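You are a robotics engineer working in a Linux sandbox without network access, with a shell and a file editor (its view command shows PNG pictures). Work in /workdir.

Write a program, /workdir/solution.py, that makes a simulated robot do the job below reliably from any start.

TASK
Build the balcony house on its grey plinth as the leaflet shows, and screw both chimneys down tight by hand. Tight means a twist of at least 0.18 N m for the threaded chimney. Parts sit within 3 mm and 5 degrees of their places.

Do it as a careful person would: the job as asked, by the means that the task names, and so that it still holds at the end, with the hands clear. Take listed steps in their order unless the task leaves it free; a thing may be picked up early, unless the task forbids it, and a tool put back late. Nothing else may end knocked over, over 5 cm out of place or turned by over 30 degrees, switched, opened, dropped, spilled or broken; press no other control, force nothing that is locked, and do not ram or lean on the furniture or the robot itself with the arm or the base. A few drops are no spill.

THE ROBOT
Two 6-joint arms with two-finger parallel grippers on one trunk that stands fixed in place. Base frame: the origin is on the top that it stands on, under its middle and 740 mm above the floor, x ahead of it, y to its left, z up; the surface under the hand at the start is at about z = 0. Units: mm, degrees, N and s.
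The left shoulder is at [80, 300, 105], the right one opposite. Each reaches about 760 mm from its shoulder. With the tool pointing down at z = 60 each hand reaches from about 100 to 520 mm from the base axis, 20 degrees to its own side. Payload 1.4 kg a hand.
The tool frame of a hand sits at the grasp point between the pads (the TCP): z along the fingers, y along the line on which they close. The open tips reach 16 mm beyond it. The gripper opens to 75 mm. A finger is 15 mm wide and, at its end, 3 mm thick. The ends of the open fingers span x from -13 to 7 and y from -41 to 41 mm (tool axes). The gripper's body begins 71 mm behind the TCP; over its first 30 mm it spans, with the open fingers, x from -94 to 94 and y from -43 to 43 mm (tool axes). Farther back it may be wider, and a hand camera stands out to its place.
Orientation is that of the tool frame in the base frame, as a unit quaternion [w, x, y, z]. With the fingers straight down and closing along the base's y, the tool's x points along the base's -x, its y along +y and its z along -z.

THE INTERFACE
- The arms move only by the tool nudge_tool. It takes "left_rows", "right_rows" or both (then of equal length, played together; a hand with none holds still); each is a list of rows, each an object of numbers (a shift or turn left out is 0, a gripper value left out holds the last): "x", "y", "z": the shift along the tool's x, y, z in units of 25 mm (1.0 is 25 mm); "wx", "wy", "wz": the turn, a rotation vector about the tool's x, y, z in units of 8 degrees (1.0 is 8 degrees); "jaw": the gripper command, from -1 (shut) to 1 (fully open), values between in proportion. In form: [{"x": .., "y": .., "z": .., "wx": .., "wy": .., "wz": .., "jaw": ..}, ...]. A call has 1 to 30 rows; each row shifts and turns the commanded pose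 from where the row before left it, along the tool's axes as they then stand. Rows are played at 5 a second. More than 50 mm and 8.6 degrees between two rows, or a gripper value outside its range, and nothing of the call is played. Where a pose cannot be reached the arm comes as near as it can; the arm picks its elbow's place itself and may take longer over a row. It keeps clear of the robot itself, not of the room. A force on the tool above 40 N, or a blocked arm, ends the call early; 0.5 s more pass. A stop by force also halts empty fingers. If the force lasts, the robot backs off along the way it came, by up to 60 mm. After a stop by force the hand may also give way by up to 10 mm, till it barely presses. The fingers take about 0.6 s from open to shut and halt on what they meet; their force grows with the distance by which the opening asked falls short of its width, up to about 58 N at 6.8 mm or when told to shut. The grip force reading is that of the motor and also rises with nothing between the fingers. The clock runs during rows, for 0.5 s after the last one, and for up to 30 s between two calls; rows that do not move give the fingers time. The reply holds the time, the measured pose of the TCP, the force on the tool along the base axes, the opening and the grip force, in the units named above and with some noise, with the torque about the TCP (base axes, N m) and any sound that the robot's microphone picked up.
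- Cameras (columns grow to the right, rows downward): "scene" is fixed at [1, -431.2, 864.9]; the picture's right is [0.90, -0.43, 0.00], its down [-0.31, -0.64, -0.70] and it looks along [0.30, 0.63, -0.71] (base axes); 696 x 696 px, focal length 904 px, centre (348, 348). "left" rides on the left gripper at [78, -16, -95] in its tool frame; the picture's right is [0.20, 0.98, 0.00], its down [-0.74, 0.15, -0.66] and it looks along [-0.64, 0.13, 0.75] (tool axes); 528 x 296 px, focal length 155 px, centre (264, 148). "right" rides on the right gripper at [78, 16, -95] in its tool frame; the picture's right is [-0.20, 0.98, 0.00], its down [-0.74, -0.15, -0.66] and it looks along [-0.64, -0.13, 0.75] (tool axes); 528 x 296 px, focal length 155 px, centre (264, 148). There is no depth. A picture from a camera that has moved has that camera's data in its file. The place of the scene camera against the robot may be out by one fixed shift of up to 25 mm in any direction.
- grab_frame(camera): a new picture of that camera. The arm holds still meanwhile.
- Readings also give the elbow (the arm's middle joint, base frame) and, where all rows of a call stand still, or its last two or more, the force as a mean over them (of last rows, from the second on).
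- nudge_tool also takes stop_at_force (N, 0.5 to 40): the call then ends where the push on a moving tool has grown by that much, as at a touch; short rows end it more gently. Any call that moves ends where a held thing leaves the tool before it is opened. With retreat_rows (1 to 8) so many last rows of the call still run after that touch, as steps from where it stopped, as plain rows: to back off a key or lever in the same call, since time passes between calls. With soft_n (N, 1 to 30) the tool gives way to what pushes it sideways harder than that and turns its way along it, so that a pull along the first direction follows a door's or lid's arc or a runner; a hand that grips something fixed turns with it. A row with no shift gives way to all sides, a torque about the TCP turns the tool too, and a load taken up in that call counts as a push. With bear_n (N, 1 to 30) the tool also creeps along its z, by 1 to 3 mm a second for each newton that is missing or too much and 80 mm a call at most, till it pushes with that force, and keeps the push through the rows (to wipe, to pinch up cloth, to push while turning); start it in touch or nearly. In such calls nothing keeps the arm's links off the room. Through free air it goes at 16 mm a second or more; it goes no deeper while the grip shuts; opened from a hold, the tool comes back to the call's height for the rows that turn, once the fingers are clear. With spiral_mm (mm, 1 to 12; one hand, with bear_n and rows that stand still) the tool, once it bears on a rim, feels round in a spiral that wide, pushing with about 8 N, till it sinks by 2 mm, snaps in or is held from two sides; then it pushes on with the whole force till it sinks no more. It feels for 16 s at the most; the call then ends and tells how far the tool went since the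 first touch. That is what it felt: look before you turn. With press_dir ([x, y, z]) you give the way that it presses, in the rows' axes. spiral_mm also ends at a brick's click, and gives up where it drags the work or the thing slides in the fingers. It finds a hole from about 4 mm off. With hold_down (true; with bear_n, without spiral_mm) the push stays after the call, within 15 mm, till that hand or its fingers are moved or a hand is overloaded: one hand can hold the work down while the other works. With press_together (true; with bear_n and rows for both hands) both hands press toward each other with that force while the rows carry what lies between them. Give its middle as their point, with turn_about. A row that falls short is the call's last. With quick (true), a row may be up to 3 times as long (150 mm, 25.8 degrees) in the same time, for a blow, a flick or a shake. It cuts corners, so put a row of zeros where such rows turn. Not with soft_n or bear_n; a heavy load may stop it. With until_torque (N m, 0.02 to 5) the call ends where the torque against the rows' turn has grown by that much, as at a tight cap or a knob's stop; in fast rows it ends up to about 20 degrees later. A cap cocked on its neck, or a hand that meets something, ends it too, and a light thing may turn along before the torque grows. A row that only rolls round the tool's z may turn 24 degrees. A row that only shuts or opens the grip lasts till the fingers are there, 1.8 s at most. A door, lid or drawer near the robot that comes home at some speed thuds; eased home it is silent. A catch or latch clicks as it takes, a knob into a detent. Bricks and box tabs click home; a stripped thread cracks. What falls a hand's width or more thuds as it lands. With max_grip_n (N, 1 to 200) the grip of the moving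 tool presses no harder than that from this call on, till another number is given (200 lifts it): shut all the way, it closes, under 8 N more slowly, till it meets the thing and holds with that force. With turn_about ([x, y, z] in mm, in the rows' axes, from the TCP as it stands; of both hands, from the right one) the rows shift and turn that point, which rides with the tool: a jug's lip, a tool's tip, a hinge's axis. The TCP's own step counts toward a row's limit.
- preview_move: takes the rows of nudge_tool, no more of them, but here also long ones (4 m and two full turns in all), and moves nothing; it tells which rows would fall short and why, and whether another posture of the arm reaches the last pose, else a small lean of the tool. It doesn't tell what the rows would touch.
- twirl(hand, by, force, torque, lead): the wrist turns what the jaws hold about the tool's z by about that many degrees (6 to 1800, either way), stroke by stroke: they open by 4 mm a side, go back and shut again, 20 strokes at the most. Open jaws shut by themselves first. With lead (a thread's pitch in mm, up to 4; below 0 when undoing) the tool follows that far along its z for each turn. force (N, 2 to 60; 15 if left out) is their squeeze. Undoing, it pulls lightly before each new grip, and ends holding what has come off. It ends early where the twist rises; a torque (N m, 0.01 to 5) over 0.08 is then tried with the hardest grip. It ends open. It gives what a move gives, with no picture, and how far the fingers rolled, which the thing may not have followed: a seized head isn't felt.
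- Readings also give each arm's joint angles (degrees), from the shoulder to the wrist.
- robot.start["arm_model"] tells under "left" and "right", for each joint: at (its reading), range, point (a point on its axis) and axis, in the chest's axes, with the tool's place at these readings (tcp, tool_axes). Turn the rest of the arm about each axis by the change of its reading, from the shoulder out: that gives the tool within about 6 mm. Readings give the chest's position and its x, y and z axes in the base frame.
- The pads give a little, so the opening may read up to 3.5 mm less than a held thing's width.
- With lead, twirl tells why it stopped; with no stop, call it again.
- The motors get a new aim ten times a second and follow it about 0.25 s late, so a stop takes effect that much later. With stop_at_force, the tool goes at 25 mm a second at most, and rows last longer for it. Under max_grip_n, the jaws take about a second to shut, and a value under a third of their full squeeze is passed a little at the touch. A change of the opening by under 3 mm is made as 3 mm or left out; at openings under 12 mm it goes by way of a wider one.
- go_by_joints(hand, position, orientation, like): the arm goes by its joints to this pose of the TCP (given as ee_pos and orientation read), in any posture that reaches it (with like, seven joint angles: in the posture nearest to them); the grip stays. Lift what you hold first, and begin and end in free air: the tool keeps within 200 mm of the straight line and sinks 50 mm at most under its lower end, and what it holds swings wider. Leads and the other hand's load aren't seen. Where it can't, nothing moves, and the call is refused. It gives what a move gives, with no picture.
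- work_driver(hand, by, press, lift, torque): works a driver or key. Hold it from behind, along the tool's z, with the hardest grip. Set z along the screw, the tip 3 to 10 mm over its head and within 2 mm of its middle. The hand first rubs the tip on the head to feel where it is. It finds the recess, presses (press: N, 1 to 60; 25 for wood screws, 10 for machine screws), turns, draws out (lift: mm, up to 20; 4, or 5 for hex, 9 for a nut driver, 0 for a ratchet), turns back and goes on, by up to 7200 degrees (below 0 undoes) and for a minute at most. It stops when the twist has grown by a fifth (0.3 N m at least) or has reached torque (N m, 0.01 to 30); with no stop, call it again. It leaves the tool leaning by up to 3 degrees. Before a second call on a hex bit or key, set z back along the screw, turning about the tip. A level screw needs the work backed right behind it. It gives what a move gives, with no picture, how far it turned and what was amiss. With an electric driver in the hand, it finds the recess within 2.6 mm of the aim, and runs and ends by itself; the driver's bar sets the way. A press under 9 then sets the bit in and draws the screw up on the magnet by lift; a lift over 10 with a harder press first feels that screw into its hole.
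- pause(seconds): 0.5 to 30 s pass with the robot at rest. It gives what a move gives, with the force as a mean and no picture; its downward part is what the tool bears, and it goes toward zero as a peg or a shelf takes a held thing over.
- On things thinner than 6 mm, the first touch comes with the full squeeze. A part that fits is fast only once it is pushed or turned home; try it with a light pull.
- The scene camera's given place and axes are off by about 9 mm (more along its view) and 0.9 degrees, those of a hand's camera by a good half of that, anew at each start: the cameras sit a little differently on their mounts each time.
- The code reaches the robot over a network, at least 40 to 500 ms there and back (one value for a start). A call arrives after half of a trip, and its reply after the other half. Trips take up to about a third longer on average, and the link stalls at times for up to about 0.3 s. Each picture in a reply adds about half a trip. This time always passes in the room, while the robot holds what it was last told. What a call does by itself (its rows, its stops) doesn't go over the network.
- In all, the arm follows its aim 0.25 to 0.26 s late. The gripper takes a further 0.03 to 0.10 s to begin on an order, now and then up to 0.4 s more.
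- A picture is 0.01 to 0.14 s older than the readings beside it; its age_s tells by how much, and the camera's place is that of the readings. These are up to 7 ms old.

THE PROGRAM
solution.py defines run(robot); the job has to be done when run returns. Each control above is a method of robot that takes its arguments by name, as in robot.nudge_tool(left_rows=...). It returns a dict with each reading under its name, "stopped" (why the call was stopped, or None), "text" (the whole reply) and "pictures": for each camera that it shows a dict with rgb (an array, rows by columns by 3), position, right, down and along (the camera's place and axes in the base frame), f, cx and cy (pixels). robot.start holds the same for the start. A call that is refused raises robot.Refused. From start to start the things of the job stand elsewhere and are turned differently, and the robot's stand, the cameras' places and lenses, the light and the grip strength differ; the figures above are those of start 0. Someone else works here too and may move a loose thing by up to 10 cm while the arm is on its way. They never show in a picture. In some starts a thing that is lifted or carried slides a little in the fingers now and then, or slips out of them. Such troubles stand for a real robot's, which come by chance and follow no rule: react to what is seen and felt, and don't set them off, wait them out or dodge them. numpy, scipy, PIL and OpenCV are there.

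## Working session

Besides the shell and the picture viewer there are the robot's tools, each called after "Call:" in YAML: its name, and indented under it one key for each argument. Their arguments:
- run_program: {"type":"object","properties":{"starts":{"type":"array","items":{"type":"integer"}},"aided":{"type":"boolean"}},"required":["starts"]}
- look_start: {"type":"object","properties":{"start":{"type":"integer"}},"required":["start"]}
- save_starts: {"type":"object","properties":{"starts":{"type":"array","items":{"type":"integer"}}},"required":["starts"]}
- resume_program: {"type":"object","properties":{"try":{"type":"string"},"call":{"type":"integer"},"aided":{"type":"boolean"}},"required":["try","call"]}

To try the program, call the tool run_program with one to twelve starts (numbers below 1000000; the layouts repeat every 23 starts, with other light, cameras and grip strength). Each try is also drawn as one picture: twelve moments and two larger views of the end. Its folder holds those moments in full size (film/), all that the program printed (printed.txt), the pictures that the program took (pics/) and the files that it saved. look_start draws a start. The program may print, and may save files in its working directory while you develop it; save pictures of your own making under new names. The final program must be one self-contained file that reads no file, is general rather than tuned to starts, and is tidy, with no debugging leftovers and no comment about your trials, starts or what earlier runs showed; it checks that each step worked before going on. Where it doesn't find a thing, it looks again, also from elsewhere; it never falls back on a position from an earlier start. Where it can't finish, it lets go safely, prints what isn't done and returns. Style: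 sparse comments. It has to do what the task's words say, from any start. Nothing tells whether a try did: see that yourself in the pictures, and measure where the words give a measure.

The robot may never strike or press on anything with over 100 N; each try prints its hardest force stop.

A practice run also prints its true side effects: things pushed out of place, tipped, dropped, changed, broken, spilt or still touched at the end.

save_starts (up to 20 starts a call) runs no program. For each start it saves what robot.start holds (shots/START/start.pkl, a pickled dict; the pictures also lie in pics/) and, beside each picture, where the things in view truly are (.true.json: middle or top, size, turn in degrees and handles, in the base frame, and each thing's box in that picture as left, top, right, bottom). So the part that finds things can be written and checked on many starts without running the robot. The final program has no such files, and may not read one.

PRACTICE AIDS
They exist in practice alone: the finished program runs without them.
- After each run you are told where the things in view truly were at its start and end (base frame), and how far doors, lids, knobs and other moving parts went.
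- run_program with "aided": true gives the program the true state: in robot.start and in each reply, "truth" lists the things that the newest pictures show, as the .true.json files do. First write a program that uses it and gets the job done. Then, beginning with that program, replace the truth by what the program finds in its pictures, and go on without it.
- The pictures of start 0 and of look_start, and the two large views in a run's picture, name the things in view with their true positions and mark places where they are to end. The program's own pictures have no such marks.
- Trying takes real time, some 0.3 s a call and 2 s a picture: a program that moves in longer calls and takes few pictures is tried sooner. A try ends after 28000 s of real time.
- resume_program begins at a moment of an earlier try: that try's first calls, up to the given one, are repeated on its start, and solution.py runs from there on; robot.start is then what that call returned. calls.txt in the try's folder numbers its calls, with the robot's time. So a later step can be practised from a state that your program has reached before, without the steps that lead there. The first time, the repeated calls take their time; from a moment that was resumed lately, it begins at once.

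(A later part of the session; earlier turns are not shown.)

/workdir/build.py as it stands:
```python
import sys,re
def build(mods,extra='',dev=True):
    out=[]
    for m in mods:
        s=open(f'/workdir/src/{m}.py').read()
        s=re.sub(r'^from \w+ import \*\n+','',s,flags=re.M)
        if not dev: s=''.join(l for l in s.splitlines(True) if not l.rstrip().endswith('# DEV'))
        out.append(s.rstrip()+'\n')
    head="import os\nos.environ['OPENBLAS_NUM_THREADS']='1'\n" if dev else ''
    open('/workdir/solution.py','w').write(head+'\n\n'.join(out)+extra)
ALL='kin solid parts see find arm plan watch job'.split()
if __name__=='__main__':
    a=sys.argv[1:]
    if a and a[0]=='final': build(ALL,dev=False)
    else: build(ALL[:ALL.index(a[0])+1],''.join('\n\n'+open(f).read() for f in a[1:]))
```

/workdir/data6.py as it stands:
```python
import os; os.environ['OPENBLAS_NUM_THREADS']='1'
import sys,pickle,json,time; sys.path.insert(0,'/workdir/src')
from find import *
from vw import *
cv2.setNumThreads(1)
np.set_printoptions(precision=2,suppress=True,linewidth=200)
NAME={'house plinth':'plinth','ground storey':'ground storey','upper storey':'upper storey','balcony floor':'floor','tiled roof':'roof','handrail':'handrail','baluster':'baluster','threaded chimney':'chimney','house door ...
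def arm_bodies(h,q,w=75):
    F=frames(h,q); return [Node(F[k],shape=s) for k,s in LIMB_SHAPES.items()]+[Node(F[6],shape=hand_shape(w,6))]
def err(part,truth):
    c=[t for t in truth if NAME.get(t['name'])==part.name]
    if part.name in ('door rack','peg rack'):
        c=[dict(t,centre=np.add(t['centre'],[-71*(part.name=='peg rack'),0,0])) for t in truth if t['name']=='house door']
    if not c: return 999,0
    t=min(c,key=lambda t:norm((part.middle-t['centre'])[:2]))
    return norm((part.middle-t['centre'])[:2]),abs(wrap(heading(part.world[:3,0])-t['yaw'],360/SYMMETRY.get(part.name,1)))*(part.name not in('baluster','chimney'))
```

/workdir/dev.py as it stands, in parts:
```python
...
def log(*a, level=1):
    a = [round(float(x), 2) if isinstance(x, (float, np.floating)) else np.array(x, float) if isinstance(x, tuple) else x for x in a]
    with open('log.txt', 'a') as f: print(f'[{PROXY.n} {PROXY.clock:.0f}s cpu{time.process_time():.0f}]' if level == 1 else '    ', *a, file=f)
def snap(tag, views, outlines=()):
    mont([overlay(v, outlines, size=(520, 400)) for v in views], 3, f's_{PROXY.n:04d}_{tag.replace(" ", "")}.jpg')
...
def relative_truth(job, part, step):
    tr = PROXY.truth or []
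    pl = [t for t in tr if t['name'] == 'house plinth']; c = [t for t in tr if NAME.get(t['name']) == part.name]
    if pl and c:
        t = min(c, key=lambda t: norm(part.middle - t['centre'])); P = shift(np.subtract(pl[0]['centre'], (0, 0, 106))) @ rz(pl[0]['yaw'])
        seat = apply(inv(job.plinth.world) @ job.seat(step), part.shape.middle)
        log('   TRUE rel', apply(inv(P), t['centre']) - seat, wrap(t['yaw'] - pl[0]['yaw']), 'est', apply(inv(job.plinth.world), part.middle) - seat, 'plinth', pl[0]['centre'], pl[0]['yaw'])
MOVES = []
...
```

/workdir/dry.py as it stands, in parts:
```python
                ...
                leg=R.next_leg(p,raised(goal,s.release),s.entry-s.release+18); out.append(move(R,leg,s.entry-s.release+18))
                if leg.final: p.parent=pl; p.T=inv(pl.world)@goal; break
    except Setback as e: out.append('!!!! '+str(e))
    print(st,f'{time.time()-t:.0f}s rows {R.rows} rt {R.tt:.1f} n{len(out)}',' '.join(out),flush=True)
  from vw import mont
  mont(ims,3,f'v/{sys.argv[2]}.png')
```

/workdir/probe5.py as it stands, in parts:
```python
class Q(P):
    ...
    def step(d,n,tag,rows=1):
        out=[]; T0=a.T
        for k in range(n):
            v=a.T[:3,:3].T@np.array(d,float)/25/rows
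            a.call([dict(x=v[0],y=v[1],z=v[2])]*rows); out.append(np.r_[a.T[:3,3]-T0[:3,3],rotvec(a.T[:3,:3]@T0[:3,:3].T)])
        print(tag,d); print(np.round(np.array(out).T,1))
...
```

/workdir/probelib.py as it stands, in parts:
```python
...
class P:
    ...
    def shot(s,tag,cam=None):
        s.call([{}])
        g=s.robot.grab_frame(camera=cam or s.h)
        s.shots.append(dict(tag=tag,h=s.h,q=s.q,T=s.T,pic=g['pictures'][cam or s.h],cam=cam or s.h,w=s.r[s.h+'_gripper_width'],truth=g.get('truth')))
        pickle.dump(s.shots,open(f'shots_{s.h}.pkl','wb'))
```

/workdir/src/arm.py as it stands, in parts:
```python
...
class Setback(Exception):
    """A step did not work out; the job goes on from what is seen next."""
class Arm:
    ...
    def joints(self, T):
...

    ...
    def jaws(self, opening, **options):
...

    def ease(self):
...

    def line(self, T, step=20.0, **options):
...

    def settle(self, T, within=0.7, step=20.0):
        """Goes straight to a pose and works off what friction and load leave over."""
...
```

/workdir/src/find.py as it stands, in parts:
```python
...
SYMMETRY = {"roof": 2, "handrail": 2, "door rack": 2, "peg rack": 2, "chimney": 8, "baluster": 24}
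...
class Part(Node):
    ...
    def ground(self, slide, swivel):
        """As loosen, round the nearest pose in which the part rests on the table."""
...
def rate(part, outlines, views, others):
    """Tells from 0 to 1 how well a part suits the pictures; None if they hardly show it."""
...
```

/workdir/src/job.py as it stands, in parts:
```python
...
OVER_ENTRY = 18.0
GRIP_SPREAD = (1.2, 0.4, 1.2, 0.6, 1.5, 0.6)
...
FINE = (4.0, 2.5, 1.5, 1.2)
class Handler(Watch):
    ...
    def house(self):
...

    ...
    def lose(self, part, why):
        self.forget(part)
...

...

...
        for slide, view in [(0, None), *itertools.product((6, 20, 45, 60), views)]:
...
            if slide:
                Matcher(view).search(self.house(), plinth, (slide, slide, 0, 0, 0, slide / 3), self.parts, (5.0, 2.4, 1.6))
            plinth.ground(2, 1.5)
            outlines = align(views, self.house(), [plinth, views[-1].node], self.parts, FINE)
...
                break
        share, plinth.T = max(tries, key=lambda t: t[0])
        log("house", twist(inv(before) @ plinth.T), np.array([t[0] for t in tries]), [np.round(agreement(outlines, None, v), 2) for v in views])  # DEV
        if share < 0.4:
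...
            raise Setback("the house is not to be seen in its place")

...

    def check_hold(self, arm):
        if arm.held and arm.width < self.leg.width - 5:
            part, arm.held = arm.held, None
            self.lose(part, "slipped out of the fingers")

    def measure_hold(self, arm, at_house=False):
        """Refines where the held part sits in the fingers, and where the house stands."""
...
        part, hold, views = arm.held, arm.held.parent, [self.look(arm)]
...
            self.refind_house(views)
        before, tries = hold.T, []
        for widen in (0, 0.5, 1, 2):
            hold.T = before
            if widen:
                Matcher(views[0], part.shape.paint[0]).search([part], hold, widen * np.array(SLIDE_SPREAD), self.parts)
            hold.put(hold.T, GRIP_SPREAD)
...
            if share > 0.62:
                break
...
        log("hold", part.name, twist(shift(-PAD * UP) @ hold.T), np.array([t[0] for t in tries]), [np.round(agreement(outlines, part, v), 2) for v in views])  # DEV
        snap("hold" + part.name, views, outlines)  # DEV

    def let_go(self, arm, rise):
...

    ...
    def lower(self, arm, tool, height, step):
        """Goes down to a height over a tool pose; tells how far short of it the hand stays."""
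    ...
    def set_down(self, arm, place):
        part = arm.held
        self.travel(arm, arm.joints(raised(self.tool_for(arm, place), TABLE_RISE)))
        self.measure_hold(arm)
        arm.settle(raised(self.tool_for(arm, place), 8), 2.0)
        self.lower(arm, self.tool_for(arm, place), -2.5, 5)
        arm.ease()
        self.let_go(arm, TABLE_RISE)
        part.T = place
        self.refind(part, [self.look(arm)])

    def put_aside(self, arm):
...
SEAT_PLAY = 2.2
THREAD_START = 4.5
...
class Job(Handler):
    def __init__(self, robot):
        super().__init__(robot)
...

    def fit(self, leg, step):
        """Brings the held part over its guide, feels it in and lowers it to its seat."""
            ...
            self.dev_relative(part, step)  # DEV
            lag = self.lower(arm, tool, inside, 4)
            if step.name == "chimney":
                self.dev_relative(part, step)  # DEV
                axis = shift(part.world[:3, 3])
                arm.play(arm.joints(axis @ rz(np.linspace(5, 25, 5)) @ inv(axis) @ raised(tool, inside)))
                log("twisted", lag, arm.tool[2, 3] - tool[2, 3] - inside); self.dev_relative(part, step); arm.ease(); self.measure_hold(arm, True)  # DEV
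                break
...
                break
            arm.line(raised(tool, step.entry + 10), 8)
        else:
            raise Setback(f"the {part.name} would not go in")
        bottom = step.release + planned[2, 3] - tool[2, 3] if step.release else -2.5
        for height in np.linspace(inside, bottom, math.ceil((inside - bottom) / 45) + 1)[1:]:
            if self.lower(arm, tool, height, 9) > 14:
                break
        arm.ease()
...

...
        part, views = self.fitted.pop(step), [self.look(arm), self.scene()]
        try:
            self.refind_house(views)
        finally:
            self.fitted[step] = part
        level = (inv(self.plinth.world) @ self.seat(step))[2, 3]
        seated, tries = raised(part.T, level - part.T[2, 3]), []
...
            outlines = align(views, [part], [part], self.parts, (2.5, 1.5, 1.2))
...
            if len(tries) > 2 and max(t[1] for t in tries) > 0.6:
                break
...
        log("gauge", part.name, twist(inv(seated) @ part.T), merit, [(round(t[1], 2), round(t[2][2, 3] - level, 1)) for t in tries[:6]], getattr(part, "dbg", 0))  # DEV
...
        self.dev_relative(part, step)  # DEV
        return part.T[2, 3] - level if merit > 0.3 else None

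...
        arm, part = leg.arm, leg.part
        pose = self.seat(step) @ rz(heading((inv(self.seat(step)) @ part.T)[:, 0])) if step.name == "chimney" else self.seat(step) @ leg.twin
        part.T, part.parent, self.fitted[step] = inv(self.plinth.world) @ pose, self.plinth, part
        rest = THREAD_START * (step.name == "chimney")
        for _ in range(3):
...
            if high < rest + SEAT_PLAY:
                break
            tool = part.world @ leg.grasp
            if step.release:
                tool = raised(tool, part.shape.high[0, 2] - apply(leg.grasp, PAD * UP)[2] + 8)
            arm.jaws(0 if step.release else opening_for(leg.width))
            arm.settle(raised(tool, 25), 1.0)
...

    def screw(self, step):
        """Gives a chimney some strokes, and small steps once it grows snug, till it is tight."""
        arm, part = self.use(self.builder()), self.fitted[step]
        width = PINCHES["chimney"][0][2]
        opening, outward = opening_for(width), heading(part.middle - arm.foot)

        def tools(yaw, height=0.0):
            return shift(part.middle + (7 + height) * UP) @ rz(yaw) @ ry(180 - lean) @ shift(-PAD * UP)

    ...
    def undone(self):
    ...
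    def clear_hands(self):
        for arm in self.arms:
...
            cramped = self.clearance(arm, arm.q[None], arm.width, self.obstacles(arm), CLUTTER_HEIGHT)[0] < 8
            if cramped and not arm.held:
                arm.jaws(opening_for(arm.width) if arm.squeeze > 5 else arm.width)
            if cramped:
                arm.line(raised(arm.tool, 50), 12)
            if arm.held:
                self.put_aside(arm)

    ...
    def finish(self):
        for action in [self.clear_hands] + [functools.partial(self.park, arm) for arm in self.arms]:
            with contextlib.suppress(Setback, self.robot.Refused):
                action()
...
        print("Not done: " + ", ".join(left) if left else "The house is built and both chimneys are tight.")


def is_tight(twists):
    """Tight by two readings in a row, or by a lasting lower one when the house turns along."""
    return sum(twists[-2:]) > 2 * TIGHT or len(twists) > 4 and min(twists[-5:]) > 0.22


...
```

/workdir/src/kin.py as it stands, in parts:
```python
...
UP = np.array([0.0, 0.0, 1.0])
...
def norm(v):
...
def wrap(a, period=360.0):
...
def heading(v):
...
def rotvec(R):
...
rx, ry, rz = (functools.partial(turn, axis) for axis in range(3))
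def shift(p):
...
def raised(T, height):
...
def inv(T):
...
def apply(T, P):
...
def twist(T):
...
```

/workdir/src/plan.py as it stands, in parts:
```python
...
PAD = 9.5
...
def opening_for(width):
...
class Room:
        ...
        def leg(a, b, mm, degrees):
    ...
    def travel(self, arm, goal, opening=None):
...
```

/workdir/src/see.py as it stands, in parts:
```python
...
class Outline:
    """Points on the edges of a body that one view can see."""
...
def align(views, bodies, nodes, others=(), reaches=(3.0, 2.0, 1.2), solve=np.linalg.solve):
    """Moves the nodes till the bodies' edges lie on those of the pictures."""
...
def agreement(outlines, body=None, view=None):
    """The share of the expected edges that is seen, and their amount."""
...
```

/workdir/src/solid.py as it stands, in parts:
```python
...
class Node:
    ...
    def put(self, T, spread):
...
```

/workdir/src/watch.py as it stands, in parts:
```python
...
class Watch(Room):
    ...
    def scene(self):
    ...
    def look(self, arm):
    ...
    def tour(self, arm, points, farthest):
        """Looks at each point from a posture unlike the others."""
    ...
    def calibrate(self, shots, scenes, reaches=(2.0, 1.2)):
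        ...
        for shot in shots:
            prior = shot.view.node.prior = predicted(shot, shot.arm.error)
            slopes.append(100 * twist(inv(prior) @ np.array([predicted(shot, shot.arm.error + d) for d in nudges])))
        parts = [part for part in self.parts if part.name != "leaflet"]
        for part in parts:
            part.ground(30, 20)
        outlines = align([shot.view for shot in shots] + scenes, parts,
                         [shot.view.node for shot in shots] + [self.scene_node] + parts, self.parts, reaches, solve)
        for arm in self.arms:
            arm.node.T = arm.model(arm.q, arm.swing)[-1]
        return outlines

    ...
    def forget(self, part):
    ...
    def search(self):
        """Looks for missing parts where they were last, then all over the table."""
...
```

View /workdir/v/a.png

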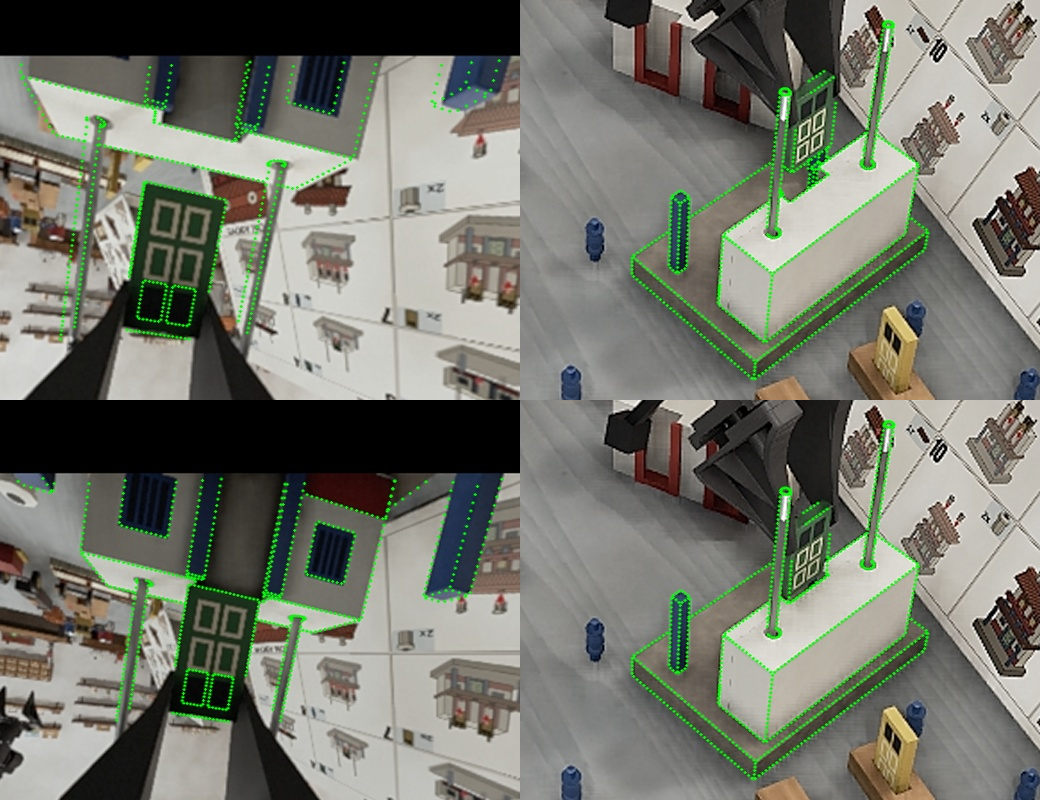

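```bash
cd /workdir && cat > ed.py <<'E'
def sub(f,a,b,c=1):
    f=f if '/' in f or f.endswith('.py') else f'/workdir/src/{f}.py'
    s=open(f).read(); assert s.count(a)>=1,(f,a); open(f,'w').write(s.replace(a,b,c))
def swap(f,start,end,new):
    f=f if '/' in f or f.endswith('.py') else f'/workdir/src/{f}.py'
    s=open(f).read(); i=s.index(start); j=s.index(end,i+len(start)) if end else len(s); open(f,'w').write(s[:i]+new+s[j:])
E
python - <<'E'
from ed import *
sub('job','''            tries.append((agreement(outlines)[0], plinth.T))
            if tries[-1][0] > 0.55:
                break
''','''            tries.append((agreement(outlines)[0], plinth.T))
            doubtful = any(share < 0.68 and amount > 60 for share, amount in (agreement(outlines, None, v) for v in views))
            if max(t[0] for t in tries) > 0.6 and (len(tries) > len(views) or not doubtful):
                break
''')
sub('job','''            plinth.T = before
            if slide:
''','''            plinth.T, views[-1].node.T = before, views[-1].node.prior
            if slide:
''')
swap('job','    def check_hold','    def measure_hold','''    def slipped(self, arm):
        return arm.held and arm.width < self.leg.width - 5

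''')
sub('job','''        self.check_hold(arm)
        part, hold, views''','''        if self.slipped(arm):
            raise Setback(f"the {arm.held.name} slipped out of the fingers")
        part, hold, views''')
sub('job','''        hold.T = max(tries, key=lambda t: t[0])[1]
''','''        hold.T, hold.prior = max(tries, key=lambda t: t[0])[1:]
        if at_house:
            self.plinth.ground(1.0, 0.6)
            outlines = align(views, [part, *self.house()], [hold, self.plinth, views[1].node], self.parts, FINE[1:])
''')
sub('job','''            hold.put(hold.T, GRIP_SPREAD)
            outlines = align(views, [part], [hold], self.parts, FINE)
            share, amount = agreement(outlines, part, views[0])
            tries.append((share * amount ** 0.3, hold.T))
''','''            hold.put(hold.T, GRIP_SPREAD)
            outlines = align(views[:1], [part], [hold], self.parts, FINE)
            share, amount = agreement(outlines)
            tries.append((share * amount ** 0.3, hold.T, hold.prior))
''')
sub('job','''        log("hold", part.name, twist(shift(-PAD * UP) @ hold.T),''','''        log("hold", part.name, twist(shift(-PAD * UP) @ hold.T), twist(tries[0][1])[4],''')
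sub('job','''            if lag < 5 or arm.width < leg.width - 5:
''','''            if lag < 5:
''')
sub('job','''        arm.ease()
        self.dev_relative(part, step)  # DEV
        self.let_go(arm, min(step.entry + OVER_ENTRY, 60))
        self.confirm(leg, step)
''','''        arm.ease()
        self.dev_relative(part, step)  # DEV
''')
swap('job','    def gauge','    def screw','''    def gauge(self, arm, step, heights):
        """Tells how high over its seat a fitted part stands; None if it is not on its guide."""
        part, level = self.fitted[step], (inv(self.plinth.world) @ self.seat(step))[2, 3]
        seated = raised(part.T, level - part.T[2, 3])
        for again in range(3):
            part.T, tries = seated, []
            views = [shot.view for shot in self.tour(arm, [part.middle] * 2, 260)] if again else [self.look(arm)]
            views.append(self.scene())
            self.refind_house(views, part)
            for height in heights:
                part.put(raised(seated, height), (0.5, 0.5, 3, 0.6, 0.6, 6 if step.name == "chimney" else 0.5))
                outlines = align(views, [part], [part], self.parts, FINE[1:])
                merit = rate(part, outlines, views, self.parts) or 0
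                tries.append((merit * agreement(outlines)[1] ** 0.3, merit, part.T))
                if height > 4 + step.release and max(t[1] for t in tries) > 0.62:
                    break
            _, merit, part.T = max(tries, key=lambda t: t[0])
            high = part.T[2, 3] - level
            log("gauge", part.name, twist(inv(seated) @ part.T), merit, [(round(t[1], 2), round(t[2][2, 3] - level, 1)) for t in tries[:4]], getattr(part, "dbg", 0))  # DEV
            snap("gauge" + part.name, views, [Outline(v, part, self.parts) for v in views])  # DEV
            self.dev_relative(part, step)  # DEV
            if merit > 0.35 if again else merit > 0.45 and high < rest_height(step) + SEAT_PLAY:
                return high
        return None

    def confirm(self, leg, step):
        """Sees that a part has gone home, and helps it down if it hasn't."""
        arm, part, seat = leg.arm, leg.part, self.seat(step)
        twin = rz(heading((inv(seat) @ part.T)[:, 0])) if step.name == "chimney" else leg.twin
        part.T, part.parent, self.fitted[step] = inv(self.plinth.world) @ seat @ twin, self.plinth, part
        opening = 0 if step.release else opening_for(leg.width)
        for last in (False, False, True):
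            high = self.gauge(arm, step, np.arange(0, step.entry + 2, 3.5))
            if high is None:
                del self.fitted[step]
                self.lose(part, "is not in its place")
            if high < rest_height(step) + SEAT_PLAY:
                part.T = raised(part.T, rest_height(step) - high)
                return
            if last:
                return self.faults.append(f"the {part.name} sits {high:.0f} mm high")
            on_top = part.shape.high[0, 2] - apply(leg.grasp, PAD * UP)[2] + 8
            tool = raised(part.world @ leg.grasp, on_top if step.release else 0)
            self.travel(arm, arm.joints(raised(tool, 45)), opening)
            arm.settle(tool, 1.0, 8)
            arm.jaws(0)
            self.lower(arm, tool, rest_height(step) - high - 6, 4)
            arm.ease()
            arm.jaws(opening)
            arm.line(raised(arm.tool, 50))

''')
sub('job','''    def refind_house(self, views):
        """Refines where the house stands, searching ever wider if it has been moved."""
        plinth, before, tries = self.plinth, self.plinth.T, []
''','''    def refind_house(self, views, without=None):
        """Refines where the house stands, searching ever wider if it has been moved."""
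        plinth, before, tries = self.plinth, self.plinth.T, []
        bodies = [part for part in self.house() if part is not without]
''')
sub('job','search(self.house(), plinth','search(bodies, plinth')
sub('job','align(views, self.house(), [plinth','align(views, bodies, [plinth')
sub('job','''        if leg.final:
            self.fit(leg, step)
        else:
            self.set_down(leg.arm, leg.place @ leg.twin)
''','''        if not leg.final:
            return self.set_down(leg.arm, leg.place @ leg.twin)
        try:
            self.fit(leg, step)
        except Setback:
            if not self.slipped(leg.arm) or norm((leg.part.world - self.seat(step))[:2, 3]) > 6:
                raise
        self.let_go(leg.arm, min(step.entry + OVER_ENTRY, 60))
        self.confirm(leg, step)
''')
sub('job','''            with contextlib.suppress(Setback):
                self.check_hold(arm)
''','''            if self.slipped(arm):
                self.forget(arm.held)
                arm.held = None
''')
sub('job','''        self.drag, self.tight, self.turned = None, set(), collections.Counter()
''','''        self.drag, self.tight, self.turned, self.faults = None, set(), collections.Counter(), []
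''')
sub('job','''        left = [step.name + (" not tight" if step in self.fitted else " not fitted") for step in self.undone()]
''','''        left = self.faults + [f"a {step.name} is not {'tight' if step in self.fitted else 'fitted'}" for step in self.undone()]
''')
sub('job','''

def is_tight''','''    def dev_relative(self, part, step): relative_truth(self, part, step)  # DEV


def rest_height(step):
    return THREAD_START if step.name == "chimney" else 0.0


def is_tight''')
sub('watch','''        for arm in self.arms:
            arm.line(raised(arm.tool, max(0, 165''','''        for arm in (arm for arm in self.arms if arm.tool[2, 3] < self.unknown_height):
            arm.line(raised(arm.tool, max(0, 165''')
sub('dev.py',"""wrap(t['yaw'] - pl[0]['yaw']), 'est', apply(inv(job.plinth.world), part.middle) - seat,""","""wrap(t['yaw'] - pl[0]['yaw']), 'tilt', t.get('tilt'), 'est', apply(inv(job.plinth.world), part.middle) - seat, rotvec((inv(job.plinth.world) @ part.world)[:3, :3]) if part.name not in SYMMETRY else '',""")
E
python build.py job dev.py && python -c "import solution" && timeout 500 python dry.py "range(0,23,2)" a | cut -c1-220
```

```text
0 3s rows 673 rt 0.1 n17 DRAG31/21 grol0 GROl63 DOOl56 FLOl35 uppl0 UPPl49 SHUl49 SHUl49 BALl42 BALl7 BALl7 BALl35 HANl7 ROOl49 CHIl42 CHIl42
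2 3s rows 655 rt 0.1 n17 DRAG7/25 grol0 GROl63 DOOl56 flol0 FLOl35 UPPl56 SHUl49 SHUl63 BALl0 BALl21 BALl28 BALl35 HANl7 ROOl42 CHIl42 CHIl42
4 4s rows 827 rt 0.1 n18 DRAG31/19 grol0 GROr56 DOOr56 FLOr35 uppl42 UPPr49 SHUr49 SHUr42 BALr7 BALr7 BALr0 BALr45 hanl7 HANr7 ROOr56 CHIr42 CHIr42
6 3s rows 708 rt 0.1 n18 DRAG27/35 grol0 GROl63 DOOl56 flol0 FLOl35 uppl7 UPPl42 SHUl42 SHUl56 BALl0 BALl28 BALl42 BALl7 HANl7 ROOl42 CHIl42 CHIl42
8 2s rows 623 rt 0.1 n17 DRAG23/52 GROl56 DOOl56 FLOl35 uppl0 UPPl49 SHUl42 SHUl56 BALl0 BALl7 BALl7 BALl35 HANl7 ROOl42T10 CHIl42 chir42 CHIl42
10 2s rows 529 rt 0.1 n16 DRAG83/17 grol0 GROl63 DOOl56 FLOl35 UPPl49 SHUl49 SHUl63 BALl0 BALl7 BALl42 BALl42 HANl7 ROOl42 CHIl42 CHIl42
12 3s rows 675 rt 0.1 n17 hanr7 DRAG25/39 grol42 GROr63 DOOr56 FLOr35 UPPr42 SHUr42 SHUr42 BALr7 BALr28 BALr28 BALr0 HANr7 ROOr56 CHIr42 CHIr42
14 3s rows 716 rt 0.1 n18 ball21 DRAG22/41 grol0 GROl63 DOOl56 FLOl28 uppl7 UPPl49 SHUl42 SHUl56 BALl0 BALl7 BALl42 BALl7 HANl7 ROOl42 CHIl42 CHIl42
16 2s rows 766 rt 0.1 n16 DRAG11/30 GROr63 DOOr56 flol0 FLOr35 UPPl63T24 SHUr42 SHUr49 BALr0 BALr7 BALr28 BALr35 HANr7 rool0 ROOr42 CHIl49
18 1s rows 514 rt 0.1 n15 grol7 GROl63 DOOl56 FLOl35 UPPl49 SHUl49 SHUl63 BALl0 BALl7 BALl7 BALl42 HANl7 ROOl42 CHIl42 CHIl42
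20 3s rows 609 rt 0.1 n17 hanl0 DRAG9/43 grol0 GROl63 DOOl56 FLOl35 UPPl49 SHUl42 SHUl56 BALl0 BALl7 BALl7 BALl42 HANl7 ROOl49 CHIl42 CHIl42
22 3s rows 643 rt 0.1 n17 DRAG7/78 grol14 GROl63 DOOl56 FLOl35 uppl0 UPPl49 SHUl49 SHUl56F BALl7 BALl42 BALl49 BALl42 HANl28 ROOl42 CHIl42 CHIl42
```

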